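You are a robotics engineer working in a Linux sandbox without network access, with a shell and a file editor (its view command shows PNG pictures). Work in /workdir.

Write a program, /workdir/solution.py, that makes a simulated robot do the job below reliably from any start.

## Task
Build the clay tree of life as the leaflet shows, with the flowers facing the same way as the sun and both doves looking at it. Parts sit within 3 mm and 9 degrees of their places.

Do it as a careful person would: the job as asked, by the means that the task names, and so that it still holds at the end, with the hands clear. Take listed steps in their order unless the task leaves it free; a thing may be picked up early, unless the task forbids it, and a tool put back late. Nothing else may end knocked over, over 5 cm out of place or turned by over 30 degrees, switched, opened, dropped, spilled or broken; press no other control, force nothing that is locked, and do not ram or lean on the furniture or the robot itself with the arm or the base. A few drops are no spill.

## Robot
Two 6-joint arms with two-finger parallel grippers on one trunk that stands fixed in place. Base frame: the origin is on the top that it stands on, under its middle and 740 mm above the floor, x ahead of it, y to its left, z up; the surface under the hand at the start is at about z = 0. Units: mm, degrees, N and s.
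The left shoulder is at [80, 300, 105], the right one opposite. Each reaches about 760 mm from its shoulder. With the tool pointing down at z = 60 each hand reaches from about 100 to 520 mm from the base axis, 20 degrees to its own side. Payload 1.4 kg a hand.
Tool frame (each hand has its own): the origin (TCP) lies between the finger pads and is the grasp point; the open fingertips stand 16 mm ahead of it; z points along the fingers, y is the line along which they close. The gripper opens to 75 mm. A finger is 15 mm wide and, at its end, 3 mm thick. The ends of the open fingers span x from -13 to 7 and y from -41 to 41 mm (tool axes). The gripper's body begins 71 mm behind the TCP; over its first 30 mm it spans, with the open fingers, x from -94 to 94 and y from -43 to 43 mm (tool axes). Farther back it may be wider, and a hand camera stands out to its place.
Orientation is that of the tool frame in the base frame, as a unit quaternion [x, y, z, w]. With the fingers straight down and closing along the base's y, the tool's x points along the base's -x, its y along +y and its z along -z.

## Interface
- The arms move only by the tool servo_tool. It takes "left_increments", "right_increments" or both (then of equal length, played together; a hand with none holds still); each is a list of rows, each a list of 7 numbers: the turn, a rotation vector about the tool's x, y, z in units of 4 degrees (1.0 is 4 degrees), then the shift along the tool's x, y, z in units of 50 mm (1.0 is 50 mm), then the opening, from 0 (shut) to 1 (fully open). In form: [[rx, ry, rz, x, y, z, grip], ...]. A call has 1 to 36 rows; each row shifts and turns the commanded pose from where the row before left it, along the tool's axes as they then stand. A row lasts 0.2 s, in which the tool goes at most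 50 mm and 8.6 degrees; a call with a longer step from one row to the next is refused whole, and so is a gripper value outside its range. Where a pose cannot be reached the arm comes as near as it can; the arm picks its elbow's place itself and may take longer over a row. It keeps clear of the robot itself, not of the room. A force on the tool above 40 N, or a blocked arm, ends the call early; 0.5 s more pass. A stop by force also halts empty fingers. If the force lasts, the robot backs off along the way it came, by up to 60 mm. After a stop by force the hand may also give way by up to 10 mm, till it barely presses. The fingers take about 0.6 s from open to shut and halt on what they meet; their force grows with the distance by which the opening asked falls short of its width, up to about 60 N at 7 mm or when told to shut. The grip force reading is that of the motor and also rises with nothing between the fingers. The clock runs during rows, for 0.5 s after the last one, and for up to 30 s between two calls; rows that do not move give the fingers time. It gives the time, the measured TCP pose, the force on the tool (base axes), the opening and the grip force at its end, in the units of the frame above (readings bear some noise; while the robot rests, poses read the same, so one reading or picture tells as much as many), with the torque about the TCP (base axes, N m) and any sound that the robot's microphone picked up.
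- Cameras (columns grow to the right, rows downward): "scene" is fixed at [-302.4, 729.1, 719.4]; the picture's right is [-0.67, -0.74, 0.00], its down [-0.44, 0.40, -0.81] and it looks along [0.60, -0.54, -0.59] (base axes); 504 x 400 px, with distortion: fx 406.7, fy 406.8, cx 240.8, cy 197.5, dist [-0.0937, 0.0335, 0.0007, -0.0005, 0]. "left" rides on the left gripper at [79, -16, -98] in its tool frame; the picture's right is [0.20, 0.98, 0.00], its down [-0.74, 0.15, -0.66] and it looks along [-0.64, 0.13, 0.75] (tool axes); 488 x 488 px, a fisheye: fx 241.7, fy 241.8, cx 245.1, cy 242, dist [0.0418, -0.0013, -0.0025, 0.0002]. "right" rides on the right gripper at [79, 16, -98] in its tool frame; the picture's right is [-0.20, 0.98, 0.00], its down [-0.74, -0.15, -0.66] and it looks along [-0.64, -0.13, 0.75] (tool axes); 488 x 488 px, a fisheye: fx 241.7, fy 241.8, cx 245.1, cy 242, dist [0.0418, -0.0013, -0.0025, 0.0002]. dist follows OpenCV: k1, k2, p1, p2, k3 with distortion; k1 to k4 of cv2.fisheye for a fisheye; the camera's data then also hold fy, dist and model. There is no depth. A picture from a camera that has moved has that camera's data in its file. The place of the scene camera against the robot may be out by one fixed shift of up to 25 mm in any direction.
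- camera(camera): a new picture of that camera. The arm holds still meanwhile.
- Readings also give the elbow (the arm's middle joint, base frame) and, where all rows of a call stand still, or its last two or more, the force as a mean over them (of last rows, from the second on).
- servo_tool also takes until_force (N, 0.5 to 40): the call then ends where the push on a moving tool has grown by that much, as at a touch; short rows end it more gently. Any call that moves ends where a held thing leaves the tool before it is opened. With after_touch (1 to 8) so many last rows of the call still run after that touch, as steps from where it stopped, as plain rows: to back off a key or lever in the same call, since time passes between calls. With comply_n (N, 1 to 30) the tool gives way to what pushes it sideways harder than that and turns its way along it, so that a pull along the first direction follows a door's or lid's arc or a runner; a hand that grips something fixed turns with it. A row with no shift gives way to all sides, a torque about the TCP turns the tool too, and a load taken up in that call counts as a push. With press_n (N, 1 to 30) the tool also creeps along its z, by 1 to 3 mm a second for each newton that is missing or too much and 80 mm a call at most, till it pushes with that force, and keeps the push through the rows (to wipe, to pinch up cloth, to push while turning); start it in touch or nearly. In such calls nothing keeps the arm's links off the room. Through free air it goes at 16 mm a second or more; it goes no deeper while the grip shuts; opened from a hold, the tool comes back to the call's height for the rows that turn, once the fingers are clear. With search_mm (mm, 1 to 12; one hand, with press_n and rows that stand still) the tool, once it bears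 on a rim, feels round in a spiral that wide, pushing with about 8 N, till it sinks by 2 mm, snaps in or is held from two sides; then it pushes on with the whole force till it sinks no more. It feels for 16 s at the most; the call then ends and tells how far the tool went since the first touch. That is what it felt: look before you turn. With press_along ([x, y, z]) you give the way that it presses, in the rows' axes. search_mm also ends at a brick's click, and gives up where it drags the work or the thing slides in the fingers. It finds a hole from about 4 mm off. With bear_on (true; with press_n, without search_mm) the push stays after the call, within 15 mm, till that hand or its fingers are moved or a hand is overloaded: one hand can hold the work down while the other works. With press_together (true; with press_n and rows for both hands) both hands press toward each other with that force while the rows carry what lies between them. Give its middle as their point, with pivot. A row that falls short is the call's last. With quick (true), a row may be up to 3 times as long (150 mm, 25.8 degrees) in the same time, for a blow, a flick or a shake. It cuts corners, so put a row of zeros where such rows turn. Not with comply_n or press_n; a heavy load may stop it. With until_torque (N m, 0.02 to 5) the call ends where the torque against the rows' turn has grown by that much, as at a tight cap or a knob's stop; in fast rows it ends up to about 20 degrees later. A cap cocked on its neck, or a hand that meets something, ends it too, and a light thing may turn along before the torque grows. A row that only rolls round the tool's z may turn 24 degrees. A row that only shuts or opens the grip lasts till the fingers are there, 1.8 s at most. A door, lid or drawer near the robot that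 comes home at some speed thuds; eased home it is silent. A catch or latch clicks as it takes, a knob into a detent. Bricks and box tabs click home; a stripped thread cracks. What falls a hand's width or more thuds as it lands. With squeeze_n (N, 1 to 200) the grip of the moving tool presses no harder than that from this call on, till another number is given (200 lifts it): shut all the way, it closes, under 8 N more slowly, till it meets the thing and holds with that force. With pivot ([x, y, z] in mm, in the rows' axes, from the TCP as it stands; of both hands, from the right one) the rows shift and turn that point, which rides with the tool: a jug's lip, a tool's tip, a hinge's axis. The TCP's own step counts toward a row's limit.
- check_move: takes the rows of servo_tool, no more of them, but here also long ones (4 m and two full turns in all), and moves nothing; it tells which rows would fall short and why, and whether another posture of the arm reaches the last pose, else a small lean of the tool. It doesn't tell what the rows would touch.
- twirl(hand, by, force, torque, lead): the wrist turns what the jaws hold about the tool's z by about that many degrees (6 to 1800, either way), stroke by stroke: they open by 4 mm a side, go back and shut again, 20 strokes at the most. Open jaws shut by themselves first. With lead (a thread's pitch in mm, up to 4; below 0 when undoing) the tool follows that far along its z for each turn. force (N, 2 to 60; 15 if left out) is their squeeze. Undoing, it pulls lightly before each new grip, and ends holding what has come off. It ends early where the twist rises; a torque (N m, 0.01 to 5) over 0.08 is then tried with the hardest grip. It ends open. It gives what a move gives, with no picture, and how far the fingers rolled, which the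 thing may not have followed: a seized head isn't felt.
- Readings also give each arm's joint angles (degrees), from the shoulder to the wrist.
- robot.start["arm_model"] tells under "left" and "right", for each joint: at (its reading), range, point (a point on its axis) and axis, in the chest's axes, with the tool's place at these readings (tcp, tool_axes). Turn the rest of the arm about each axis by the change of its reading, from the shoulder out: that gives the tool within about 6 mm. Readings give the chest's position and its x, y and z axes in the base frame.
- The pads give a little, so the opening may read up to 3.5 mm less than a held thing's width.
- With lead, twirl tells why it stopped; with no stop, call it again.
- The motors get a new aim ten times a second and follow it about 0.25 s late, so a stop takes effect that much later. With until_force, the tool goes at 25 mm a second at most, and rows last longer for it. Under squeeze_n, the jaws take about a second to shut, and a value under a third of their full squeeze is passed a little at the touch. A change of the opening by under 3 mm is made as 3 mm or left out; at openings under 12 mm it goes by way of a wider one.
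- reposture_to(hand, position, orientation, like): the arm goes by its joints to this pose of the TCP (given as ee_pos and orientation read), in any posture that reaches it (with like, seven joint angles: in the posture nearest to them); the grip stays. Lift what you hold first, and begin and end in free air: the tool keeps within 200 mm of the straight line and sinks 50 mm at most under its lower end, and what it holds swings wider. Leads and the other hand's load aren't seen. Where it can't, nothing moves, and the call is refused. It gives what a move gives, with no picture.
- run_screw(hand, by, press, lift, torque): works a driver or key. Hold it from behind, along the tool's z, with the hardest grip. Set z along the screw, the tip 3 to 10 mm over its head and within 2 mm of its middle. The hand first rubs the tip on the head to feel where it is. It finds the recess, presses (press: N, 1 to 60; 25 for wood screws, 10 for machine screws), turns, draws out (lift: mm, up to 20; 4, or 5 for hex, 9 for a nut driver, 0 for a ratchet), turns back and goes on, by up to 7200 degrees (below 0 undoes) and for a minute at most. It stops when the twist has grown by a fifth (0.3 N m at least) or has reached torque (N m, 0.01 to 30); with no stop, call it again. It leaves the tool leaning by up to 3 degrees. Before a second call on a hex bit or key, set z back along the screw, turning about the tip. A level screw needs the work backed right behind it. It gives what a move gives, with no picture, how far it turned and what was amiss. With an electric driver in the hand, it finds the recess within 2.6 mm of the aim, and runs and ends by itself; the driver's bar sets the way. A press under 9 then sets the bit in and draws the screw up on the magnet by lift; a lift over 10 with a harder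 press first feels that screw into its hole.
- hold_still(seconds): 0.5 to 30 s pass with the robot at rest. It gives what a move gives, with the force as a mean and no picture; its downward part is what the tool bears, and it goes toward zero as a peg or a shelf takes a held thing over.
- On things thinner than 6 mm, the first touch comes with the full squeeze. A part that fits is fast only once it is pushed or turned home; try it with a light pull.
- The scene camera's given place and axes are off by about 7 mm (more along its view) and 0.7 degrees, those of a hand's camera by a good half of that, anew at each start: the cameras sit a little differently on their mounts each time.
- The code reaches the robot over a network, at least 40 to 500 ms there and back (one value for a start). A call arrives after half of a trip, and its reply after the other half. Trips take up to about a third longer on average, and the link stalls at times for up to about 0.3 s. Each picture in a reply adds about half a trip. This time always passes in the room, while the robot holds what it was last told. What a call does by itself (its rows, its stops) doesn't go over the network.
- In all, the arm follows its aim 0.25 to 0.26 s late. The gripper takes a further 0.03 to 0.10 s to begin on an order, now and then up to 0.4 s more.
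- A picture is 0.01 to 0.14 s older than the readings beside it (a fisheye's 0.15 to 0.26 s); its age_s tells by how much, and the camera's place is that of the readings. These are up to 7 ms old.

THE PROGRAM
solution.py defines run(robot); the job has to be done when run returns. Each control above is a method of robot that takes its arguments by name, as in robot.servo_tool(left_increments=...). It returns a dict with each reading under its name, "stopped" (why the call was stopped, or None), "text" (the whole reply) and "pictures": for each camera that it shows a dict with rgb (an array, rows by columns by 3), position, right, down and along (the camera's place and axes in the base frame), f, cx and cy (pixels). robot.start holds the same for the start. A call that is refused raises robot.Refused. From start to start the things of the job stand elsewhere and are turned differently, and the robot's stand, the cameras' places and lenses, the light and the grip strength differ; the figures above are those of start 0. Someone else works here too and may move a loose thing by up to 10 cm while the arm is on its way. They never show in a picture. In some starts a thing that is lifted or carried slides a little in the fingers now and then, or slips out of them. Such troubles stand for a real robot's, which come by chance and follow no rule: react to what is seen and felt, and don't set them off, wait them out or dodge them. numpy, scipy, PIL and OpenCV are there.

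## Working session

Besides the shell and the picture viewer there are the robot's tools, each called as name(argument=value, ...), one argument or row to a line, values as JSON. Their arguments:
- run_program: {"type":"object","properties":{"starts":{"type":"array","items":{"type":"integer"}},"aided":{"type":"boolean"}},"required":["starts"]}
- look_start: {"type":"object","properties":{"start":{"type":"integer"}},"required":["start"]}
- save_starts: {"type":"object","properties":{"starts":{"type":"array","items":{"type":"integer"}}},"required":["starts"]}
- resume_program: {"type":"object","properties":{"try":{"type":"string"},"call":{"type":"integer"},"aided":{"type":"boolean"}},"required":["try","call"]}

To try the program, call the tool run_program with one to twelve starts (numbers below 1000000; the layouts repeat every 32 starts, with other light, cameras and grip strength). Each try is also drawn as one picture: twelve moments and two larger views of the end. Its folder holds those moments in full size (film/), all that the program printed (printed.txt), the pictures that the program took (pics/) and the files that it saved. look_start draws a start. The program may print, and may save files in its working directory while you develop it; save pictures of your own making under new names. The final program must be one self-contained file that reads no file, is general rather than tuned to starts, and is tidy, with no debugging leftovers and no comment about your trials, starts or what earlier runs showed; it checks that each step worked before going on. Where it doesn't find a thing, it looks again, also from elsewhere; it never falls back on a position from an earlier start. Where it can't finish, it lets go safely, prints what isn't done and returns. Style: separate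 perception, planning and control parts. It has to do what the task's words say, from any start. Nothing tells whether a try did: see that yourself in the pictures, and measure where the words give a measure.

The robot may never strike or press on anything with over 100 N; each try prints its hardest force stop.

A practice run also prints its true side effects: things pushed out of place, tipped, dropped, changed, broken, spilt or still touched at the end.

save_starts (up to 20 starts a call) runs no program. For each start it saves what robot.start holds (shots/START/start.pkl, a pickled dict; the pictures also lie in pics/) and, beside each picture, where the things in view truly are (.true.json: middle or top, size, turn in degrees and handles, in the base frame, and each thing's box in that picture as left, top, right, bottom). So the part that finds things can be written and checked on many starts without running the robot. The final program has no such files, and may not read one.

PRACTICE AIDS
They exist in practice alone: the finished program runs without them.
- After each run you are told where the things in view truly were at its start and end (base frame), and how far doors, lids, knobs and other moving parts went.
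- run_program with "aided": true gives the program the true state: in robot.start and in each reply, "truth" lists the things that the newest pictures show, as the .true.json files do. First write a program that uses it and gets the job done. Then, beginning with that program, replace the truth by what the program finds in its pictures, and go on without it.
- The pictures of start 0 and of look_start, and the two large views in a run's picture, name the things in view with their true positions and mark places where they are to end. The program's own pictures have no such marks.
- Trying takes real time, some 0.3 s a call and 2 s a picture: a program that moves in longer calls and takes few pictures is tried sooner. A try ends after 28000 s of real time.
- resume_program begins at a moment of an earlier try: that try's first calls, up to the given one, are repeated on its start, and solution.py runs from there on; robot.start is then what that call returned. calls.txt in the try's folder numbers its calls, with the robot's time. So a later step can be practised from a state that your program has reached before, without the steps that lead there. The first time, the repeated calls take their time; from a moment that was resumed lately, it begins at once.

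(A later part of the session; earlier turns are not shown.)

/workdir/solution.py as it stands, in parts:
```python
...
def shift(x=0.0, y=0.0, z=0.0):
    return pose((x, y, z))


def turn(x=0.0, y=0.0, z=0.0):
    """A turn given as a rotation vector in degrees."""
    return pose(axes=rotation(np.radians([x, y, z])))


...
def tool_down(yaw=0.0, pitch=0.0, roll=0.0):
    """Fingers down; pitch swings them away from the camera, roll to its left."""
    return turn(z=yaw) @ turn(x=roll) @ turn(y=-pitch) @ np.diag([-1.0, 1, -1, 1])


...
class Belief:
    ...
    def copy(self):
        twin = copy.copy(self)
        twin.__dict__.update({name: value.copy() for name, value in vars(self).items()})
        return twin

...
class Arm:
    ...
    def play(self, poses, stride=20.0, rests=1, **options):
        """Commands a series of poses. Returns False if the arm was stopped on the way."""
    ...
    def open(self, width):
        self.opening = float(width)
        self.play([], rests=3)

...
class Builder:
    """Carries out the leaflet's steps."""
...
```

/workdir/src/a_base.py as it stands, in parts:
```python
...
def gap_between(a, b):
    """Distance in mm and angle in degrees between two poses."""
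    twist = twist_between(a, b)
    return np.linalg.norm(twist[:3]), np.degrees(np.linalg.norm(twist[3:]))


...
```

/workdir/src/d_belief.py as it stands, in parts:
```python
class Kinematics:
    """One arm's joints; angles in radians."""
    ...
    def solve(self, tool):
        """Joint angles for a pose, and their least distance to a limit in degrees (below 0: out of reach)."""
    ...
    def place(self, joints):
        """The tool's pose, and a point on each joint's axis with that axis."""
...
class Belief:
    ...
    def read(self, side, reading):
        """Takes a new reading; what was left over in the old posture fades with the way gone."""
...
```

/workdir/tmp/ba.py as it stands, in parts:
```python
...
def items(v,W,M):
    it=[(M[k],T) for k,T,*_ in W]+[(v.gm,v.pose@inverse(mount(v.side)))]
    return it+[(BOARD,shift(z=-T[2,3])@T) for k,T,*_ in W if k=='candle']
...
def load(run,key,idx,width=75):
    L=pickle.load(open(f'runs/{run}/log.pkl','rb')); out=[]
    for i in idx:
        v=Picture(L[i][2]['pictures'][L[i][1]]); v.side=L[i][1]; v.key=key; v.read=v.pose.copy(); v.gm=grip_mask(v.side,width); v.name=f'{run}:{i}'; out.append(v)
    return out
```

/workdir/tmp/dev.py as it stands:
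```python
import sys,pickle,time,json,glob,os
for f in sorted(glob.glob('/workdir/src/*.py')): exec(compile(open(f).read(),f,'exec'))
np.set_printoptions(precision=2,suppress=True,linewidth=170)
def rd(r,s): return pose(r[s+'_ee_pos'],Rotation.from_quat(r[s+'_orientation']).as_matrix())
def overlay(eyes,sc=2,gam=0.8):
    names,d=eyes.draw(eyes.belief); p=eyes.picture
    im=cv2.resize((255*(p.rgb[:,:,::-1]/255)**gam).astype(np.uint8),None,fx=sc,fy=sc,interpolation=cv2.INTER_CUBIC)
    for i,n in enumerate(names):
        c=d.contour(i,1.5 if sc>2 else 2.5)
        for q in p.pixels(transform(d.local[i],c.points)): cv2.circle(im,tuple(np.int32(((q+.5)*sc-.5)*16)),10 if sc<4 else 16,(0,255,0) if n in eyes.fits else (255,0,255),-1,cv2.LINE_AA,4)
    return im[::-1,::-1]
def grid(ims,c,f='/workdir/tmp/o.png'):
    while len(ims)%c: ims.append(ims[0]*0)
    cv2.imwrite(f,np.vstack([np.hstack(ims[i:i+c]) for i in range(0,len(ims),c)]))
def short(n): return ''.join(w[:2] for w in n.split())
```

```bash
cd /workdir; cut -c1-230 runs/012_start1/log.txt | grep -v "^\[[0-9]* [0-9]*s\]     [lr] .* w [0-9.]* $" | head -150
```

```text
[0 0s] look 1 left absent [] le:93/99 
[1 2s] look 2 right absent [] ri:62/73 
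[4 7s] look 3 left absent [] le:98/100 
[4 7s] found green bough 1 [362.5 372.    9. ] -2 0.83 0.96
[4 7s] found bead 1 [244.8 420.2   9. ] 0 0.91 0.98
[4 7s] found bead 2 [247.4 492.7   9. ] 0 0.79 0.97
[4 7s] found yellow flower 1 [249.8 353.8  22. ] -44 0.75 0.92
[6 16s] look 4 left absent ['yellow flower 1'] le:94/97 grbo1:83/96 be1:89/100 be2:90/100 
[6 16s] found yellow flower 1 [171.5 478.8  22. ] -10 0.63 0.95
[6 16s] found crown 1 [174.8 457.9   8.9] -4 0.82 0.93
[8 26s] look 5 left absent [] le:75/81 grbo1:83/93 cr1:89/87 be1:91/100 be2:87/100 
[8 26s] found yellow flower 2 [245.9 363.7  22. ] 74 0.55 0.68
[11 41s] look 6 left absent ['yellow flower 2'] le:87/85 grbo1:76/92 
[11 41s] forget yellow flower 2
[11 41s] found foot 1 [231.4  91.7   0.1] 0 0.81 0.89
[11 41s] found teal bough 1 [219.  312.2   9.1] -4 0.84 0.94
[14 54s] look 7 right absent [] ri:87/85 
[14 54s] found pink flower 1 [ 342.  -307.6   22. ] -5 0.61 0.79
[14 54s] found blue flower 1 [ 341.3 -231.5   22. ] -2 0.71 0.81
[14 54s] found apple 1 [ 345.6 -159.3   22. ] 0 0.85 0.99
[14 54s] found dove 1 [ 275.2 -299.5   22. ] -3 0.84 0.93
[14 54s] found dove 2 [ 401.4 -234.    22. ] -2 0.83 0.85
[16 63s] look 8 right absent [] ri:86/84 fo1:78/87 do1:81/91 pifl1:70/81 blfl1:75/78 ap1:85/98 do2:84/82 
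[16 63s] found pink flower 2 [ 218.1 -159.8   22. ] -2 0.63 0.87
[16 63s] found blue flower 2 [ 217.2 -232.6   22. ] -1 0.72 0.82
[16 63s] found apple 2 [ 216.2 -304.7   22. ] 0 0.98 1.00
[18 69s] look 9 right absent [] ri:94/92 fo1:76/90 ap1:100/100 blfl1:70/76 do1:63/90 do2:86/91 pifl1:65/80 
[20 75s] look 10 right absent [] ri:98/90 fo1:83/87 ap1:82/98 do2:76/87 blfl1:77/80 pifl2:86/95 grbo1:62/85 
[20 75s] found yellow flower 2 [ 280.2 -162.3   22. ] -1 0.62 0.85
[23 87s] look 11 left absent [] le:97/99 grbo1:84/93 
[23 87s] found candle 1 [338.  378.6   5. ] 0 0.72 0.94
[23 87s] found candle 2 [566.4 246.7   5. ] 0 0.79 1.00
[25 94s] look 12 left absent [] le:85/87 fo1:87/90 grbo1:81/93 tebo1:89/94 
[27 102s] look 13 left absent [] le:91/98 grbo1:86/92 be2:87/100 be1:76/100 ca1:26/71 
[30 109s] look 14 right absent [] ri:73/85 ap1:96/100 do2:85/88 blfl1:72/82 pifl1:57/89 
[32 114s] look 15 right absent [] ri:92/91 fo1:77/85 yefl2:56/82 blfl2:79/92 pifl2:63/87 blfl1:73/77 ap1:92/98 pifl1:67/81 do2:81/85 do1:74/90 
[34 123s] look 16 right absent [] ri:75/87 pifl1:56/84 do2:83/88 blfl1:68/91 
[38 136s] look 17 left absent [] le:75/83 fo1:79/89 grbo1:88/95 
[41 150s] look 18 left absent [] le:77/81 grbo1:82/93 be2:91/100 cr1:84/96 
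[43 157s] look 19 left absent [] le:87/99 grbo1:82/92 tebo1:90/92 fo1:84/87 cr1:86/89 be1:92/100 be2:95/100 ca1:33/55 
[47 171s] look 20 right absent [] ri:80/67 fo1:79/83 pifl2:66/86 yefl2:50/85 blfl2:77/87 blfl1:71/73 ap1:68/95 
[50 186s] look 21 right absent [] ri:74/62 
[52 193s] look 22 right absent [] ri:82/84 ap2:100/100 do1:81/91 blfl2:78/87 pifl1:71/84 blfl1:78/78 yefl2:45/83 ap1:79/97 pifl2:53/87 do2:84/84 
[53 197s] green bough 1 [363.4 366.2   8.8] -5 10 0
[53 197s] bead 1 [247.6 419.8   9. ] 0 4 0
[53 197s] bead 2 [253.6 491.6   8.9] 0 5 0
[53 197s] yellow flower 1 [172.1 476.5  22. ] -11 2 0
[53 197s] crown 1 [175.1 455.5   8.9] -5 3 0
[53 197s] foot 1 [225.5  88.1   0.6] -1 8 0
[53 197s] teal bough 1 [217.7 308.7   9.4] -5 2 0
[53 197s] pink flower 1 [ 340.1 -306.4   22. ] -2 6 1.6
[53 197s] blue flower 1 [ 341.2 -234.3   21.6] 0 8 2.8
[53 197s] apple 1 [ 342.1 -162.2   21.9] -1 7 0
[53 197s] dove 1 [ 278.5 -305.4   21.8] -1 4 0
[53 197s] dove 2 [ 403.  -235.2   21.9] -1 7 0
[53 197s] pink flower 2 [ 218.2 -160.1   22.2] -1 3 0
[53 197s] blue flower 2 [ 217.4 -232.6   22. ] -1 3 0
[53 197s] apple 2 [ 216.6 -304.6   22. ] -1 1 0
[53 197s] yellow flower 2 [ 280.  -161.5   22.2] 0 1 0.5
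[53 197s] candle 1 [337.4 380.1   4.8] 0 0 0
[53 197s] candle 2 [566.3 247.7   5. ] 0 0 0
[53 197s] FILL green bough [ 0.  0. 30.]
[53 197s] PLAN green bough 1 left [62.  0. 27.] yaw 90 pitch 30 spin -180 score -1.04
[53 197s] pick
[55 203s] look 23 left absent ['candle 1'] le:82/85 grbo1:70/93 cr1:72/64 tebo1:71/88 be1:97/96 be2:90/98 
[59 210s] look 24 left absent [] le:83/85 grbo1:69/92 cr1:76/70 tebo1:73/91 be1:90/99 be2:89/97 
[62 215s] look 25 left absent ['candle 1'] le:84/86 grbo1:63/95 cr1:80/89 tebo1:63/89 be1:80/95 be2:90/97 
[64 222s]     l 1 [425.1 356.6  69.9] lag [-1.2  0.2  3.1] F [ 0.2  0.1 -3. ] w 18.5 inhand [10.6 62.1 31.3]
[65 222s] look 26 left absent ['candle 1'] grbo1:64/92 cr1:79/87 tebo1:76/88 be1:90/95 be2:89/99 inhand [10.7 62.  30.8]
[65 222s] thread
[67 237s]     l 35 [159.4  99.2 217.8] lag [ 4.1 -3.3 -2.8] F [ 0.5 -0.3 -0.9] w 18.5 tip [-4.8  3.  13.9] lean [ 0.9 -0.4] yaw 0.0 inhand [10.7 62.  30.8]
[68 237s] look 27 left absent [] grbo1:63/92 fo1:82/88 tip [-4.7  4.1 13.1] lean [ 1.  -0.7] yaw 0.2 inhand [10.7 62.  30.9]
[68 237s] line_up
[69 239s]     l 1 [162.8  96.5 208.7] lag [ 0.8 -0.2 -0.9] F [ 0.6 -0.1 -1.5] w 18.5 tip [-1.1  0.4  5.1] lean [ 0.6 -0.4] yaw 0.1 inhand [10.7 62.  30.9]
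[70 241s]     l 1 [164.1  96.1 207.4] lag [-0.6  0.3  0.6] F [ 0.   0.3 -1.7] w 18.5 tip [ 0.7 -0.2  4.9] lean [-0.4  0.1] yaw 0.2 inhand [10.7 62.  30.9]
[71 241s] look 28 left absent [] grbo1:63/93 fo1:81/88 tip [ 0.6 -0.1  4.8] lean [-0.3  0. ] yaw 0.1 inhand [10.8 62.  31. ]
[71 241s] lower
[72 243s]     l 1 [163.7  96.6 205.3] lag [-0.1 -0.2  0.2] F [ 1.  -0.3 -1. ] w 18.5 tip [0.2 0.3 2.7] lean [-0.3  0. ] yaw 0.1 inhand [10.8 62.  31. ]
[73 244s]     l 1 [164.3  96.5 201.6] lag [-0.7 -0.1  1.4] F [ 0.3 -1.1 -1.4] w 18.5 tip [ 0.9  0.5 -1.1] lean [-0.3 -0.1] yaw 0.3 inhand [10.8 62.  31. ]
[74 245s]     l 1 [163.5  96.4 200.7] lag [ 0.1 -0.   0.8] F [ 0.6 -0.3 -0.8] w 18.5 tip [ 0.1  0.1 -1.9] lean [-0.3  0.1] yaw 0.1 inhand [10.8 62.  31. ]
[75 246s]     l 1 [163.9  97.  199.1] lag [-0.3 -0.5  0.9] F [ 0.3 -0.6 -1.2] w 18.5 tip [ 0.5  0.8 -3.6] lean [-0.3  0.1] yaw 0.3 inhand [10.8 62.  31. ]
[76 248s]     l 1 [163.9  96.4 197.3] lag [-0.4  0.1  1.2] F [ 0.2 -0.2 -2. ] w 18.5 tip [ 0.5  0.2 -5.5] lean [-0.2 -0. ] yaw 0.2 inhand [10.8 62.  31. ]
[77 249s]     l 1 [163.8  96.7 195.5] lag [-0.3 -0.3  1.4] F [-0.5 -0.9  0.3] w 18.5 tip [ 0.4  0.5 -7.2] lean [-0.2 -0. ] yaw 0.2 inhand [10.8 62.  31. ]
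[78 250s]     l 1 [163.7  96.2 193.5] lag [-0.2  0.2  1.5] F [ 1.6 -0.6 -0.3] w 18.5 tip [ 0.3  0.1 -9.3] lean [-0.2  0. ] yaw 0.2 inhand [10.8 62.  31. ]
[79 250s] look 29 left absent [] grbo1:63/92 fo1:80/90 tip [ 0.2  0.3 -9. ] lean [-0.2 -0.1] yaw 0.2 inhand [10.8 61.9 31. ]
[79 250s] lower
[80 252s]     l 1 [163.5  96.1 190.8] lag [0.  0.3 0.8] F [ 0.6 -1.5 -0.1] w 18.5 tip [  0.   -0.2 -11.9] lean [-0.2 -0.1] yaw 0.1 inhand [10.8 61.9 31. ]
[81 254s]     l 1 [163.2  96.3 185. ] lag [0.3 0.  0.3] F [ 0.6 -0.3 -1. ] w 18.5 tip [ -0.2  -0.1 -17.8] lean [-0.1  0. ] yaw 0.0 inhand [10.8 61.9 31. ]
[82 256s]     l 1 [163.4  96.2 178.2] lag [0.1 0.1 0.8] F [ 0.3 -0.8 -0.5] w 18.5 tip [ -0.1  -0.1 -24.7] lean [-0.1  0. ] yaw 0.1 inhand [10.8 61.9 31. ]
[83 257s]     l 1 [163.8  96.2 171.2] lag [-0.3  0.1  1.5] F [ 1.3 -0.3 -1.3] w 18.5 tip [  0.4   0.1 -31.7] lean [-0.1  0. ] yaw 0.2 inhand [10.8 61.9 31. ]
[84 259s]     l 1 [163.6  96.  164.7] lag [-0.2  0.3  1.6] F [-1.2  0.3 -0.4] w 18.5 tip [  0.2  -0.  -38.2] lean [-0.1 -0.1] yaw 0.2 inhand [10.8 61.9 31. ]
[85 261s]     l 1 [163.2  96.  158.3] lag [0.2 0.3 1.6] F [ 0.7 -1.  -0.5] w 18.5 tip [ -0.2  -0.2 -44.5] lean [-0.1 -0.1] yaw 0.0 inhand [10.8 61.9 31. ]
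[86 263s]     l 1 [163.8  96.5 153. ] lag [-0.4 -0.3  0.7] F [ 0.3 -1.5 -0.8] w 18.5 tip [  0.5   0.5 -49.8] lean [-0.1 -0. ] yaw 0.2 inhand [10.8 61.9 31. ]
[87 263s] look 30 left absent [] grbo1:63/90 fo1:77/87 tip [  0.2   0.6 -49.8] lean [-0.1 -0.1] yaw 0.2 inhand [10.8 61.9 31. ]
[87 263s] lower
[88 265s]     l 1 [163.3  96.2 150.5] lag [0.2 0.  0.6] F [-0.4  0.4 -1.4] w 18.5 tip [ -0.1   0.1 -52.3] lean [-0.1 -0.1] yaw 0.1 inhand [10.8 61.9 31. ]
[89 267s]     l 1 [163.   96.1 144.5] lag [0.4 0.2 0.3] F [-1.  -0.2 -0.6] w 18.5 tip [ -0.5   0.  -58.6] lean [ 0.1 -0.2] yaw 0.1 inhand [10.8 61.9 31. ]
[90 268s]     l 1 [163.   96.1 137.6] lag [0.4 0.1 0.9] F [ 0.7 -2.1 -0.3] w 18.5 tip [ -0.5   0.1 -65.6] lean [ 0.1 -0.2] yaw 0.1 inhand [10.8 61.9 31. ]
[91 270s]     l 1 [162.3  95.6 131.7] lag [1.1 0.6 0.5] F [ 1.  -0.3 -1.2] w 18.5 tip [ -1.1  -0.6 -71.4] lean [ 0.  -0.1] yaw -0.0 inhand [10.8 61.9 31. ]
[92 272s]     l 1 [162.5  95.6 125. ] lag [0.8 0.5 0.8] F [ 0.3  0.2 -1.3] w 18.5 tip [ -0.8  -0.5 -77.8] lean [-0.1 -0.1] yaw 0.0 inhand [10.8 61.9 31. ]
[93 274s]     l 1 [163.3  96.  119.2] lag [0.  0.2 0.3] F [ 0.6 -0.2 -0.5] w 18.5 tip [ -0.    0.1 -83.9] lean [ 0.1 -0.2] yaw 0.1 inhand [10.8 61.9 31. ]
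[94 275s]     l 1 [163.4  95.8 111.9] lag [-0.   0.4  1.3] F [ 0.7 -0.4 -0.6] w 18.5 tip [  0.   -0.1 -91.2] lean [ 0.1 -0.2] yaw 0.1 inhand [10.8 61.9 31. ]
[95 275s] look 31 left absent [] grbo1:63/92 fo1:74/87 tip [  0.1   0.2 -90.6] lean [-0.  -0.1] yaw 0.2 inhand [10.8 61.9 31. ]
[95 275s] lower
[96 278s]     l 1 [163.4  96.3 108.8] lag [-0.1 -0.1  0.8] F [ 0.2 -0.8 -0.8] w 18.5 tip [  0.1   0.4 -94.2] lean [ 0.  -0.1] yaw 0.2 inhand [10.8 61.9 31. ]
[97 279s]     l 1 [162.3  95.7 102.4] lag [0.9 0.4 0.9] F [ 0.9 -0.3 -0.6] w 18.5 tip [  -1.    -0.1 -100.6] lean [ 0.  -0.3] yaw 0.1 inhand [10.8 61.9 31. ]
[98 281s]     l 1 [163.2  95.9  96.7] lag [0.1 0.1 0.3] F [-0.9 -1.  -1.7] w 18.5 tip [  -0.1    0.1 -106.3] lean [ 0.  -0.1] yaw 0.2 inhand [10.8 61.9 31. ]
[99 283s]     l 1 [162.4  95.4  90.4] lag [0.8 0.6 0.3] F [0.3 0.3 0. ] w 18.5 tip [  -0.9   -0.6 -112.6] lean [ 0.  -0.1] yaw 0.0 inhand [10.8 61.9 31. ]
[100 285s]     l 1 [162.2  95.4  84.3] lag [0.9 0.6 0.1] F [ 1.  -0.8 -0.9] w 18.5 tip [  -1.    -0.5 -118.7] lean [-0.  -0.2] yaw 0.1 inhand [10.8 61.9 31. ]
[101 286s]     l 1 [162.3  95.6  77.4] lag [0.9 0.4 0.6] F [-0.2  0.4 -0.3] w 18.5 tip [  -0.9   -0.3 -125.6] lean [-0.  -0.2] yaw 0.0 inhand [10.8 61.9 31. ]
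[102 288s]     l 1 [162.7  95.6  71.5] lag [0.4 0.4 0.2] F [-0.2 -1.5 -0.9] w 18.5 tip [  -0.4   -0.1 -131.4] lean [-0.1 -0.1] yaw 0.2 inhand [10.8 61.9 31. ]
[103 288s] look 32 left absent [] grbo1:59/92 fo1:70/87 tip [   0.     0.2 -131.7] lean [-0.  -0.3] yaw 0.3 inhand [10.8 61.9 31. ]
[103 288s] lower
[104 290s]     l 1 [163.4  95.8  69.8] lag [-0.3  0.2 -0.3] F [-0.8 -0.4 -0.2] w 18.5 tip [   0.2    0.4 -133.2] lean [ 0.  -0.3] yaw 0.4 inhand [10.8 61.9 31. ]
[105 292s]     l 1 [163.5  96.   68.9] lag [-0.3 -0.   0.3] F [-0.3 -0.7 -0.8] w 18.5 tip [   0.3    0.3 -134.1] lean [-0.  -0.1] yaw 0.2 inhand [10.8 61.9 31. ]
[106 293s]     l 1 [163.5  96.   68.8] lag [-0.3  0.  -0.1] F [-1.7 -0.9 -1.4] w 18.5 tip [   0.3    0.4 -134.2] lean [-0.  -0.1] yaw 0.3 inhand [10.8 61.9 31. ]
[107 294s]     l 1 [162.4  95.4  67.7] lag [0.7 0.6 0.6] F [ 0.2 -0.3 -0.7] w 18.5 tip [  -0.8   -0.4 -135.3] lean [-0.  -0.1] yaw 0.2 inhand [10.8 61.9 31. ]
[108 295s]     l 1 [162.4  95.5  67.7] lag [0.7 0.5 0.2] F [ 0.4 -0.8 -1. ] w 18.5 tip [  -0.8   -0.3 -135.3] lean [-0.  -0.1] yaw 0.2 inhand [10.8 61.9 31. ]
[109 296s]     l 1 [162.4  95.5  67.3] lag [0.6 0.5 0.1] F [-0.8  1.7  2.5] w 18.5 tip [  -0.7   -0.3 -135.7] lean [-0.  -0.1] yaw 0.2 inhand [10.8 61.9 31. ]
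[110 298s]     l 1 [162.4  95.5  67.3] lag [ 0.6  0.5 -0.3] F [-1.8  1.1  2.9] w 18.5 tip [  -0.7   -0.3 -135.7] lean [-0.  -0.1] yaw 0.2 inhand [10.8 61.9 31. ]
[110 298s] push_home
[111 299s]     l 1 [162.9  95.6  66.4] lag [ 0.2  0.4 -1.5] F [-1.1  1.6  8.7] w 18.5 tip [  -0.3   -0.3 -136.6] lean [0. 0.] yaw 0.1 inhand [10.8 61.9 31. ]
[112 300s]     l 1 [162.6  95.4  66. ] lag [ 0.4  0.6 -2. ] F [-2.4  1.9 11.2] w 18.5 tip [  -0.5   -0.5 -136.9] lean [-0.1  0.1] yaw 0.1 inhand [10.8 61.9 31. ]
[113 301s]     l 1 [162.4  95.2  65.1] lag [ 0.6  0.8 -2.4] F [-5.   3.4 14.2] w 18.5 tip [  -0.7   -1.  -137.7] lean [-0.1  0.3] yaw -0.0 inhand [10.8 61.9 31. ]
[114 302s]     l 1 [162.4  95.1  65.1] lag [ 0.7  1.  -2.2] F [-3.4  4.7 12.8] w 18.5 tip [  -0.7   -1.1 -137.7] lean [-0.1  0.3] yaw -0.0 inhand [10.8 61.9 31. ]
[115 304s]     l 1 [162.5  95.2  64.9] lag [ 0.5  0.8 -2.9] F [-4.8  4.1 13.5] w 18.5 tip [  -0.6   -1.  -137.9] lean [-0.2  0.3] yaw 0.1 inhand [10.8 61.9 31. ]
[116 305s]     l 1 [162.3  94.6  65.6] lag [ 0.8  1.4 -0.7] F [-3.4  3.7  7.2] w 18.5 tip [  -0.9   -1.6 -137.3] lean [-0.   0.2] yaw -0.0 inhand [10.8 61.9 31. ]
[116 305s] release
[117 307s]     l 0 [161.9  94.9  65.8] lag [ 1.1  1.1 -0.9] F [-0.1 -0.1  0. ] w 34.6 tip [  -1.2   -1.3 -137.1] lean [-0.   0.2] yaw -0.0 inhand [10.8 61.9 31. ]
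[119 310s] look 33 left absent [] le:61/80 fo1:72/85 grbo1:69/93 
[119 310s] PLACED green bough 1 [ 0.2 -0.1  4.3] [ 0.  -0.2  1.5] holder [-0.   0.2 -1.5]
[119 310s] FILL apple [62.1  0.  32.3]
[119 310s] PLAN apple 1 left [ 0  0 19] yaw -105 pitch 50 spin 0 score -1.69
[119 310s] pick
[122 330s] look 34 left absent ['blue flower 2'] le:55/63 ap1:88/90 yefl2:60/65 pifl2:58/57 do2:55/78 ap2:74/85 do1:69/76 blfl1:66/86 pifl1:72/75 
[124 334s] look 35 left absent [] le:43/60 ap1:78/86 yefl2:57/62 pifl2:64/60 do2:50/74 do1:62/72 ap2:78/84 blfl2:47/77 blfl1:82/76 
[127 338s] look 36 left absent [] le:44/61 ap1:63/84 yefl2:43/60 pifl2:70/91 do2:56/81 do1:74/75 ap2:63/77 blfl2:52/62 
[129 344s]     l 1 [ 343.3 -157.8   71. ] lag [-0.2 -0.4  2.8] F [-0.3 -0.8 -1.3] w 27.4 inhand [12.6  0.  16.5]
[130 344s] look 37 left absent [] ap1:71/83 yefl2:70/89 pifl2:73/89 do2:57/82 blfl1:48/69 ap2:78/80 blfl2:52/78 do1:69/70 inhand [11.9  0.1 17.1]
[130 344s] plug
[131 351s]     l 21 [288.4  95.4 125.5] lag [-1.5 -1.5  0.2] F [1.1 0.5 0.9] w 27.4 tip [ 2.3  0.1 24.9] lean [-4.8  4.4] yaw 0.1 inhand [11.9  0.1 17.1]
[132 351s] look 38 left absent [] le:76/94 ap1:78/83 fo1:72/79 grbo1:63/93 tip [ 1.8  0.  25.2] lean [-4.7  4.8] yaw -0.6 inhand [11.9  0.1 17.1]
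[132 351s] line_up
[133 354s]     l 1 [286.4  94.1 107.2] lag [ 1.2  0.1 -1.3] F [-0.1  0.1 -0.3] w 27.4 tip [ 0.3 -1.7  6.8] lean [-4.9  5.3] yaw -0.1 inhand [11.9  0.1 17.1]
[134 356s]     l 1 [286.5  93.6 106.4] lag [ 1.   0.5 -0.5] F [-0.6  1.1  0. ] w 27.4 tip [ 0.3 -2.1  6. ] lean [-4.8  5.2] yaw -0.2 inhand [11.9  0.1 17.1]
[135 357s]     l 1 [287.7  93.4 105.5] lag [-0.2  0.7  0.5] F [ 1.8 -0.4 -0.7] w 27.4 tip [ 1.7 -2.1  5. ] lean [-5.   4.9] yaw 0.1 inhand [11.9  0.1 17.1]
[136 358s]     l 1 [288.1  94.5 105.6] lag [-0.6 -0.4  0.4] F [-1.4 -0.2 -0.5] w 27.4 tip [ 2.1 -0.9  5.1] lean [-5.   4.7] yaw 0.3 inhand [11.9  0.1 17.1]
[137 358s] look 39 left absent [] le:82/92 ap1:70/89 fo1:74/84 grbo1:62/88 tip [ 2.2 -0.5  5.2] lean [-5.1  4.5] yaw -0.7 inhand [11.8  0.1 17.2]
[138 361s]     l 1 [287.4  95.2 106.1] lag [ 0.2 -1.1 -0.3] F [ 1.6 -0.4  0.2] w 27.4 tip [ 1.4 -0.3  5.7] lean [-5.   4.7] yaw -0.4 inhand [11.8  0.1 17.2]
[139 362s]     l 1 [287.4  94.5 105.8] lag [ 0.  -0.3  0. ] F [ 0.2  1.1 -0.1] w 27.4 tip [ 1.4 -1.1  5.4] lean [-5.   4.9] yaw 0.1 inhand [11.8  0.1 17.2]
```

```bash
cd /workdir; cut -c1-200 runs/012_start1/log.txt | tail -22; cat > tmp/m.py <<'E'
import cv2,sys,numpy as np
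run=sys.argv[1]; idx=eval(sys.argv[2]); c=int(sys.argv[3]) if len(sys.argv)>3 else 3; box=eval(sys.argv[4]) if len(sys.argv)>4 else (0,0,976,976); S=min(1950//c,900)
ims=[]
for i in idx:
    im=cv2.imread(f'/workdir/runs/{run}/looks/{i:03d}.jpg')[box[1]:box[3],box[0]:box[2]]; im=cv2.resize(im,(S,int(S*im.shape[0]/im.shape[1])),interpolation=cv2.INTER_AREA); cv2.putText(im,str(i),(5,25),0,.8,(255,255,255),2); ims.append(im)
while len(ims)%c: ims.append(ims[0]*0)
cv2.imwrite('/workdir/tmp/o.png',np.vstack([np.hstack(ims[i:i+c]) for i in range(0,len(ims),c)]))
E
python tmp/m.py 012_start1 "[3,4,7,8,9,10]"
```

```text
[136 358s]     l 1 [288.1  94.5 105.6] lag [-0.6 -0.4  0.4] F [-1.4 -0.2 -0.5] w 27.4 tip [ 2.1 -0.9  5.1] lean [-5.   4.7] yaw 0.3 inhand [11.9  0.1 17.1]
[137 358s] look 39 left absent [] le:82/92 ap1:70/89 fo1:74/84 grbo1:62/88 tip [ 2.2 -0.5  5.2] lean [-5.1  4.5] yaw -0.7 inhand [11.8  0.1 17.2]
[138 361s]     l 1 [287.4  95.2 106.1] lag [ 0.2 -1.1 -0.3] F [ 1.6 -0.4  0.2] w 27.4 tip [ 1.4 -0.3  5.7] lean [-5.   4.7] yaw -0.4 inhand [11.8  0.1 17.2]
[139 362s]     l 1 [287.4  94.5 105.8] lag [ 0.  -0.3  0. ] F [ 0.2  1.1 -0.1] w 27.4 tip [ 1.4 -1.1  5.4] lean [-5.   4.9] yaw 0.1 inhand [11.8  0.1 17.2]
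[140 362s] look 40 left absent [] le:85/94 ap1:71/85 fo1:73/85 grbo1:62/88 tip [ 1.8 -0.7  5.2] lean [-5.1  4.7] yaw 0.1 inhand [11.9  0.1 17.2]
[140 362s] lower
[141 364s]     l 1 [287.   94.6 102.3] lag [ 0.4 -0.5  0.6] F [-0.7 -0.8  0. ] w 27.4 tip [ 1.  -0.9  1.9] lean [-5.   4.8] yaw 0.2 inhand [11.9  0.1 17.2]
[142 366s]     l 1 [286.7  93.9 101. ] lag [ 0.6  0.2 -0.6] F [0.4 0.4 1.3] w 27.4 tip [ 0.8 -1.6  0.6] lean [-5.1  4.9] yaw 0.1 inhand [11.9  0.1 17.2]
[143 367s]     l 1 [285.6  95.2  99.1] lag [0.  0.7 0.9] F [ 1.7 -0.4  0.1] w 27.4 tip [-0.4 -0.4 -1.3] lean [-5.   4.9] yaw 0.2 inhand [11.9  0.1 17.2]
[144 369s]     l 1 [285.8  95.   97.4] lag [-0.3  0.9  0.4] F [ 0.1 -0.4  0.8] w 27.4 tip [-0.1 -0.6 -2.9] lean [-5.1  4.8] yaw 0.2 inhand [11.9  0.1 17.2]
[145 370s]     l 1 [285.8  95.1  96.5] lag [-0.3  0.8 -0.3] F [-0.4 -0.4  0.8] w 27.4 tip [-0.1 -0.5 -3.9] lean [-5.1  4.9] yaw 0.1 inhand [11.9  0.1 17.2]
[146 372s]     l 1 [286.9  92.9  96. ] lag [ 0.3  1.4 -0.5] F [-1.7  0.3 -1.9] w 27.4 tip [-0.6 -1.5 -4.7] lean [-2.3  3. ] yaw 0.0 inhand [11.9  0.1 17.2]
[147 373s]     l 1 [288.4  91.4  95.1] lag [ 0.5  1.3 -0.1] F [-3.   0.6 -0.5] w 27.4 tip [-0.6 -1.7 -5.8] lean [0.  0.7] yaw -0.1 inhand [11.9  0.1 17.2]
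[147 373s] push_home
[148 374s]     l 1 [287.9  91.2  94.9] lag [ 1.   1.5 -1.3] F [ 0.6 -0.3 -0.1] w 27.4 tip [-1.2 -1.9 -6. ] lean [0.2 0.7] yaw -0.2 inhand [11.9  0.1 17.2]
[149 375s]     l 1 [288.3  91.3  93.8] lag [ 0.6  1.4 -1.4] F [-0.7  0.3  0.5] w 27.4 tip [-0.8 -1.8 -7.1] lean [0.2 0.7] yaw -0.2 inhand [11.9  0.1 17.2]
[150 377s]     l 1 [288.2  91.3  93.7] lag [ 0.7  1.4 -1.4] F [-0.1  0.9  0.1] w 27.4 tip [-0.9 -1.8 -7.2] lean [0.2 0.7] yaw -0.2 inhand [11.9  0.1 17.2]
[151 378s]     l 1 [288.2  91.   93.1] lag [ 0.7  1.7 -1.9] F [0.4 0.4 0.1] w 27.4 tip [-0.9 -2.1 -7.8] lean [0.2 0.7] yaw -0.2 inhand [11.9  0.1 17.2]
[152 379s]     l 1 [288.2  91.   93.1] lag [ 0.7  1.7 -1.5] F [-0.1  0.4  0.5] w 27.4 tip [-0.9 -2.1 -7.8] lean [0.1 0.6] yaw -0.2 inhand [11.9  0.1 17.2]
[153 380s]     l 1 [288.1  91.   93. ] lag [ 0.8  1.7 -2.4] F [0.2 0.6 0.8] w 27.4 tip [-1.  -2.1 -7.9] lean [0.2 0.7] yaw -0.2 inhand [11.9  0.1 17.2]
[154 382s]     l 1 [288.6  91.   94.2] lag [ 0.3  1.8 -0.5] F [-0.6  1.2 -1. ] w 27.4 tip [-0.4 -2.1 -6.7] lean [0.1 0.6] yaw -0.1 inhand [11.9  0.1 17.2]
[154 382s] TROUBLE in push_home the part sticks above its seat
```

View /workdir/tmp/o.png

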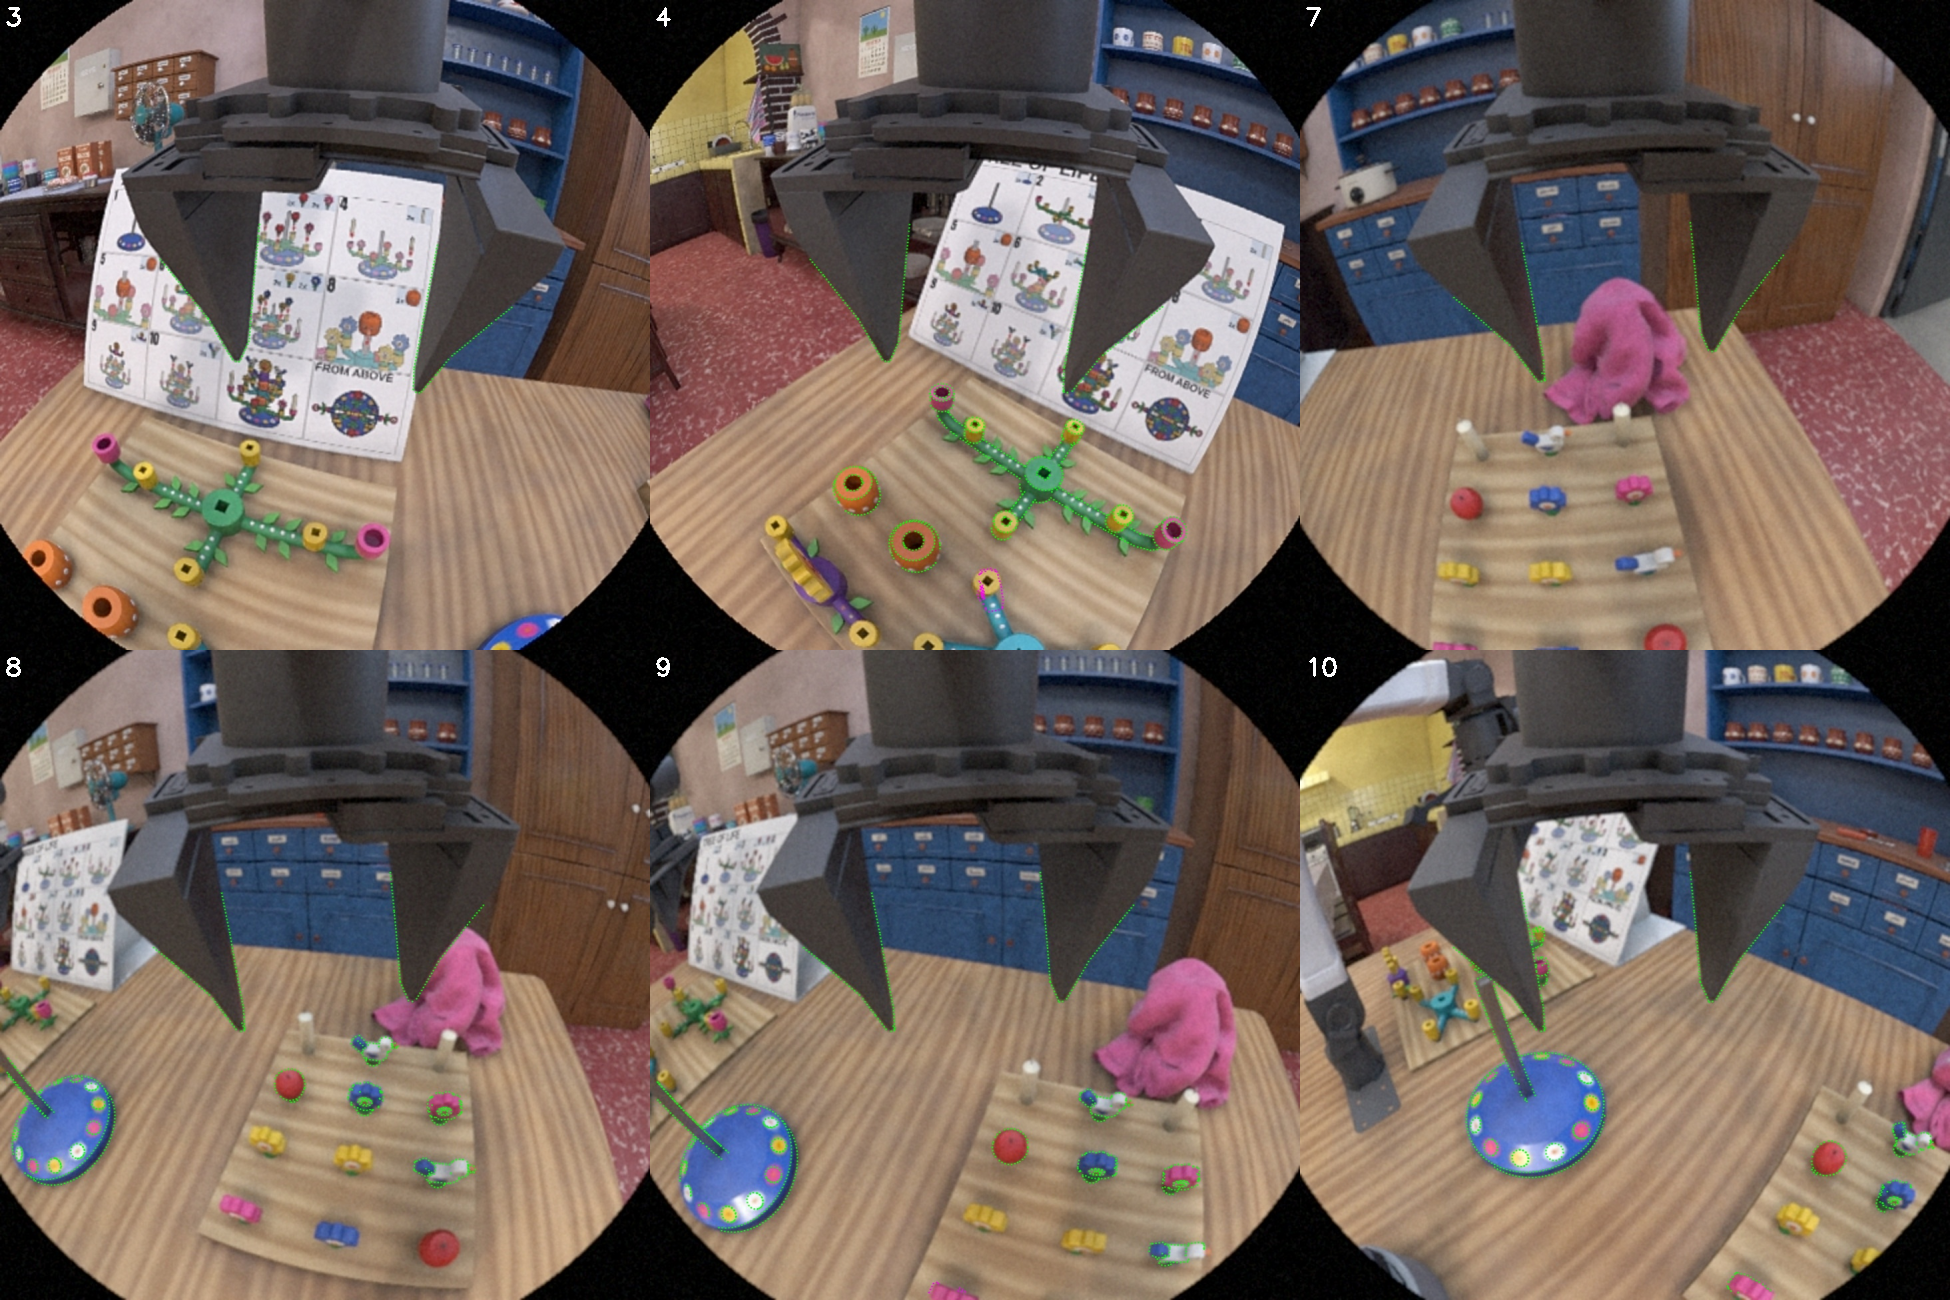

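```bash
cd /workdir; cat src/*.py > solution.py; cat >> solution.py <<'E'
import pickle
def run(robot):
    b=Builder(robot); out=[]; rng=np.random.default_rng(1)
    for side,spots in (('right',((330,-40,40,0),(300,-30,60,40))),('left',((380,140,-30,0),(370,120,-90,35)))):
        a=b.arms[side]; home=a.reading
        a.opening=0
        for x,y,yaw,pitch in spots:
            T=shift(x,y,60)@tool_down(yaw,pitch)
            a.play([shift(z=40)@a.command,shift(z=110)@T,T],30)
            while True:
                a.play([shift(z=-3)@a.command]); r=robot.hold_still(seconds=0.5)
                if r[side+'_ft_force'][2]>5 or a.command[2,3]<-5: break
            base=a.command
            for k in range(22):
                g=shift(*rng.uniform(-4,4,2),rng.uniform(-2,1))@base@turn(*rng.uniform(-1,1,3))
                ok=a.play([g],2); r=robot.hold_still(seconds=0.6)
                out.append((side,x,ok,a.command.copy(),{k:v for k,v in r.items() if k!='pictures'}))
            a.play([shift(z=110)@T],20)
        a.play([shift(z=40)@home,home],30)
    pickle.dump((robot.start,out),open('k.pkl','wb'))
E
```

```text
(no output)
```

run_program(
  starts=[2,5],
)

```text
start 2: the program ran to its end; ended at 481 s after 362 calls; force stops 0; side effects: none; picture: runs/013_start2/film.png
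truly, at the start (base frame, mm): green bough middle [365.0, 369.0, 32.0], turned -91.0 degrees; teal bough middle [224.0, 301.0, 26.0], turned -91.0 degrees; sun crown middle [171.0, 444.0, 48.0], turned -91.0 degrees; orange bead middle [247.0, 485.0, 25.0], turned -91.0 degrees; orange bead middle [246.0, 413.0, 25.0], turned -91.0 degrees; candle middle [374.0, -179.0, 44.0], turned -91.0 degrees; candle middle [372.0, -323.0, 44.0], turned -91.0 degrees; pink flower middle [310.0, -322.0, 34.0], turned -91.0 degrees; pink flower middle [188.0, -176.0, 34.0], turned -91.0 degrees; red clay apple middle [312.0, -178.0, 31.0], turned -91.0 degrees; red clay apple middle [186.0, -319.0, 31.0], turned -91.0 degrees; yellow flower middle [249.0, -249.0, 34.0], turned -91.0 degrees; yellow flower middle [250.0, -177.0, 34.0], turned -91.0 degrees; blue flower middle [187.0, -247.0, 34.0], turned -91.0 degrees; blue flower middle [311.0, -250.0, 34.0], turned -91.0 degrees; white dove middle [373.0, -251.0, 32.0], turned -91.0 degrees
truly, at the end (base frame, mm): green bough middle [365.0, 369.0, 32.0], turned -91.0 degrees; teal bough middle [224.0, 301.0, 26.0], turned -91.0 degrees; sun crown middle [171.0, 444.0, 48.0], turned -91.0 degrees; orange bead middle [247.0, 485.0, 25.0], turned -91.0 degrees; orange bead middle [246.0, 413.0, 25.0], turned -91.0 degrees; candle middle [374.0, -179.0, 44.0], turned -91.0 degrees; candle middle [372.0, -323.0, 44.0], turned -91.0 degrees; pink flower middle [310.0, -322.0, 34.0], turned -91.0 degrees; pink flower middle [188.0, -176.0, 34.0], turned -91.0 degrees; red clay apple middle [312.0, -178.0, 31.0], turned -91.0 degrees; red clay apple middle [186.0, -319.0, 31.0], turned -91.0 degrees; yellow flower middle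 [249.0, -249.0, 34.0], turned -91.0 degrees; yellow flower middle [250.0, -177.0, 34.0], turned -91.0 degrees; blue flower middle [187.0, -247.0, 34.0], turned -91.0 degrees; blue flower middle [311.0, -250.0, 34.0], turned -91.0 degrees; white dove middle [373.0, -251.0, 32.0], turned -91.0 degrees

start 5: the program ran to its end; ended at 507 s after 362 calls; force stops 0; side effects: none; picture: runs/013_start5/film.png
truly, at the start (base frame, mm): green bough middle [356.0, 376.0, 32.0], turned -93.0 degrees; teal bough middle [213.0, 313.0, 26.0], turned -93.0 degrees; sun crown middle [165.0, 457.0, 48.0], turned -93.0 degrees; orange bead middle [242.0, 497.0, 25.0], turned -93.0 degrees; orange bead middle [238.0, 425.0, 25.0], turned -93.0 degrees; candle middle [399.0, -209.0, 44.0], turned -102.0 degrees; candle middle [369.0, -349.0, 44.0], turned -102.0 degrees; pink flower middle [309.0, -336.0, 34.0], turned -102.0 degrees; pink flower middle [217.0, -170.0, 34.0], turned -102.0 degrees; red clay apple middle [339.0, -196.0, 31.0], turned -102.0 degrees; red clay apple middle [187.0, -311.0, 31.0], turned -102.0 degrees; yellow flower middle [263.0, -253.0, 34.0], turned -102.0 degrees; yellow flower middle [278.0, -183.0, 34.0], turned -102.0 degrees; blue flower middle [202.0, -240.0, 34.0], turned -102.0 degrees; blue flower middle [324.0, -266.0, 34.0], turned -102.0 degrees; white dove middle [384.0, -279.0, 32.0], turned -102.0 degrees
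truly, at the end (base frame, mm): green bough middle [356.0, 376.0, 32.0], turned -93.0 degrees; teal bough middle [213.0, 313.0, 26.0], turned -93.0 degrees; sun crown middle [165.0, 457.0, 48.0], turned -93.0 degrees; orange bead middle [242.0, 497.0, 25.0], turned -93.0 degrees; orange bead middle [238.0, 425.0, 25.0], turned -93.0 degrees; candle middle [399.0, -209.0, 44.0], turned -102.0 degrees; candle middle [369.0, -349.0, 44.0], turned -102.0 degrees; pink flower middle [309.0, -336.0, 34.0], turned -102.0 degrees; pink flower middle [217.0, -170.0, 34.0], turned -102.0 degrees; red clay apple middle [339.0, -196.0, 31.0], turned -102.0 degrees; red clay apple middle [187.0, -311.0, 31.0], turned -102.0 degrees; yellow flower middle [263.0, -253.0, 34.0], turned -102.0 degrees; yellow flower middle [278.0, -183.0, 34.0], turned -102.0 degrees; blue flower middle [202.0, -240.0, 34.0], turned -102.0 degrees; blue flower middle [324.0, -266.0, 34.0], turned -102.0 degrees; white dove middle [384.0, -279.0, 32.0], turned -102.0 degrees
```

```bash
cd /workdir; cat > tmp/kfit.py <<'E'
exec(open('tmp/dev.py').read())
for s in (2,5):
    st,out=pickle.load(open(f'runs/013_start{s}/k.pkl','rb'))
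    for x in (330,300,380,370):
        D=[];T=[];Fz=[]
        for side,xx,ok,cmd,r in out:
            if xx!=x: continue
            K=Kinematics(st,side); q=K.solve(rd(r,side))[0]; qc=K.solve(cmd)[0]; tool,pts,ax=K.place(q)
            J=np.c_[np.cross(ax,tool[:3,3]-pts)/1000,ax]
            T.append(-J@np.r_[r[side+'_ft_force'],r[side+'_moment']]); D.append(qc-q); Fz.append(r[side+'_ft_force'][2])
        D=np.array(D);T=np.array(T)
        res=[]
        for j in range(6):
            p=np.polyfit(D[:,j],T[:,j],1); res.append('%5.0f(%.2f|%.2f,%.2f)'%(p[0],np.std(T[:,j]-np.polyval(p,D[:,j])),np.std(T[:,j]),p[1]))
        print(s,x,' '.join(res),'Fz %.1f'%np.mean(Fz))
print(r['text'])
E
python tmp/kfit.py
```

```text
2 330   -16(0.15|0.15,11.87)     4(0.18|0.18,-0.86)   -23(0.41|0.42,1.00)   -36(0.30|0.34,-9.22)     1(0.08|0.08,-0.01)     1(0.03|0.03,-0.04) Fz -0.0
2 300   -15(0.17|0.18,11.95)    11(0.18|0.20,1.29)    -5(0.48|0.48,3.52)   -13(0.27|0.31,-17.17)     3(0.11|0.11,0.47)     0(0.04|0.04,0.00) Fz -0.2
2 380    27(0.16|0.17,-12.63)    -6(0.22|0.22,0.84)    12(0.47|0.47,-1.83)   -33(0.32|0.36,-9.71)    -7(0.08|0.08,0.02)     2(0.03|0.03,0.11) Fz -0.3
2 370   -10(0.13|0.14,3.59)     5(0.18|0.19,-0.22)   -15(0.33|0.38,6.54)     3(0.28|0.29,2.01)     3(0.07|0.08,1.64)     1(0.03|0.03,1.23) Fz -0.2
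5 330   -60(0.16|0.19,45.45)     4(0.23|0.23,-0.90)    38(0.39|0.43,-0.96)   -35(0.22|0.31,-8.81)     6(0.09|0.09,-0.03)    -1(0.03|0.03,0.07) Fz -0.0
5 300    20(0.14|0.16,-15.63)     4(0.13|0.14,0.42)    10(0.42|0.43,-7.26)   -17(0.25|0.33,-22.81)    -4(0.09|0.10,-0.64)     5(0.03|0.04,1.00) Fz -0.2
5 380   -17(0.18|0.18,7.87)   -18(0.15|0.16,2.90)    41(0.36|0.41,-5.58)   -39(0.27|0.34,-11.55)     5(0.09|0.09,-0.10)     2(0.03|0.03,0.15) Fz -0.0
5 370     1(0.16|0.16,-0.16)     6(0.15|0.16,-0.24)    -6(0.38|0.39,2.38)    -7(0.30|0.32,-5.11)     2(0.08|0.09,1.07)     0(0.02|0.02,0.54) Fz 0.0
time: 504.1
left_ee_pos: [358.8, 294.2, 102.4]
left_orientation: [-0.002, 1.0, -0.009, 0.007]
left_ft_force: [-2.8, 0.5, 0.2]
left_mean force: [-1.54, 0.08, -0.31]
left_moment: [0.02, 0.0, 0.01]
left_grip_width: 0.0
left_finger_force: 34.9
left_joint angles: [0.5, 14.8, 0.0, 92.8, 71.6, 89.0, 0.8]
left_elbow: [148.0, 299.1, 360.2]
right_ee_pos: [392.2, -299.7, 161.6]
right_orientation: [0.0, 1.0, 0.0, 0.011]
right_ft_force: [-0.8, 0.2, -0.4]
right_mean force: [0.04, 0.09, 0.12]
right_moment: [0.01, 0.0, -0.02]
right_grip_width: 0.0
right_finger_force: 37.9
right_joint angles: [0.1, 23.4, 0.0, 67.7, 87.6, 90.0, 0.1]
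right_elbow: [185.1, -299.9, 346.9]
chest position: [0.1, 0.0, 105.0]
chest axes: [[1.0, 0.0, 0.0], [0.0, 1.0, 0.0], [0.0, 0.0, 1.0]]
```

```bash
cd /workdir; cat > tmp/kf2.py <<'E'
exec(open('tmp/dev.py').read())
st,out=pickle.load(open(f'runs/013_start2/k.pkl','rb'))
for side,xx,ok,cmd,r in out[::11]: print(side,ok,cmd[:3,3],rd(r,side)[:3,3],gap_between(cmd,rd(r,side)))
E
python tmp/kf2.py; head -8 runs/013_start2/calls.txt
```

```text
right True [330.09 -36.4   -7.57] [ 402.1 -294.6   88.9] (np.float64(284.8858013185819), np.float64(39.928412613784054))
right True [327.72 -38.89  -5.58] [ 398.2 -295.2   90. ] (np.float64(282.4904343442446), np.float64(40.14945557499437))
right True [303.77 -27.8   -5.63] [ 357.4 -299.   107.5] (np.float64(298.69952997924435), np.float64(70.10516369183532))
right True [297.02 -32.22  -6.31] [ 352.  -297.2  111.7] (np.float64(295.23616209867157), np.float64(70.23983017420139))
left True [382.61 136.49  -7.72] [403.3 296.3  87.8] (np.float64(187.32341214188045), np.float64(30.14501497401058))
left True [378.17 140.61  -5.58] [398.6 295.8  89. ] (np.float64(182.88506059822328), np.float64(30.42044598034709))
left True [372.51 119.73  -7.18] [360.5 299.  101.4] (np.float64(209.9295888019202), np.float64(95.12940003822634))
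left True [368.3  123.7   -7.21] [357.2 295.8 103.5] (np.float64(204.931276398725), np.float64(95.22087674775699))
1 1.6 s servo_tool
2 2.9 s servo_tool
3 4.2 s hold_still
4 5.4 s servo_tool
5 6.7 s hold_still
6 7.8 s servo_tool
7 9.1 s hold_still
8 10.3 s servo_tool
```

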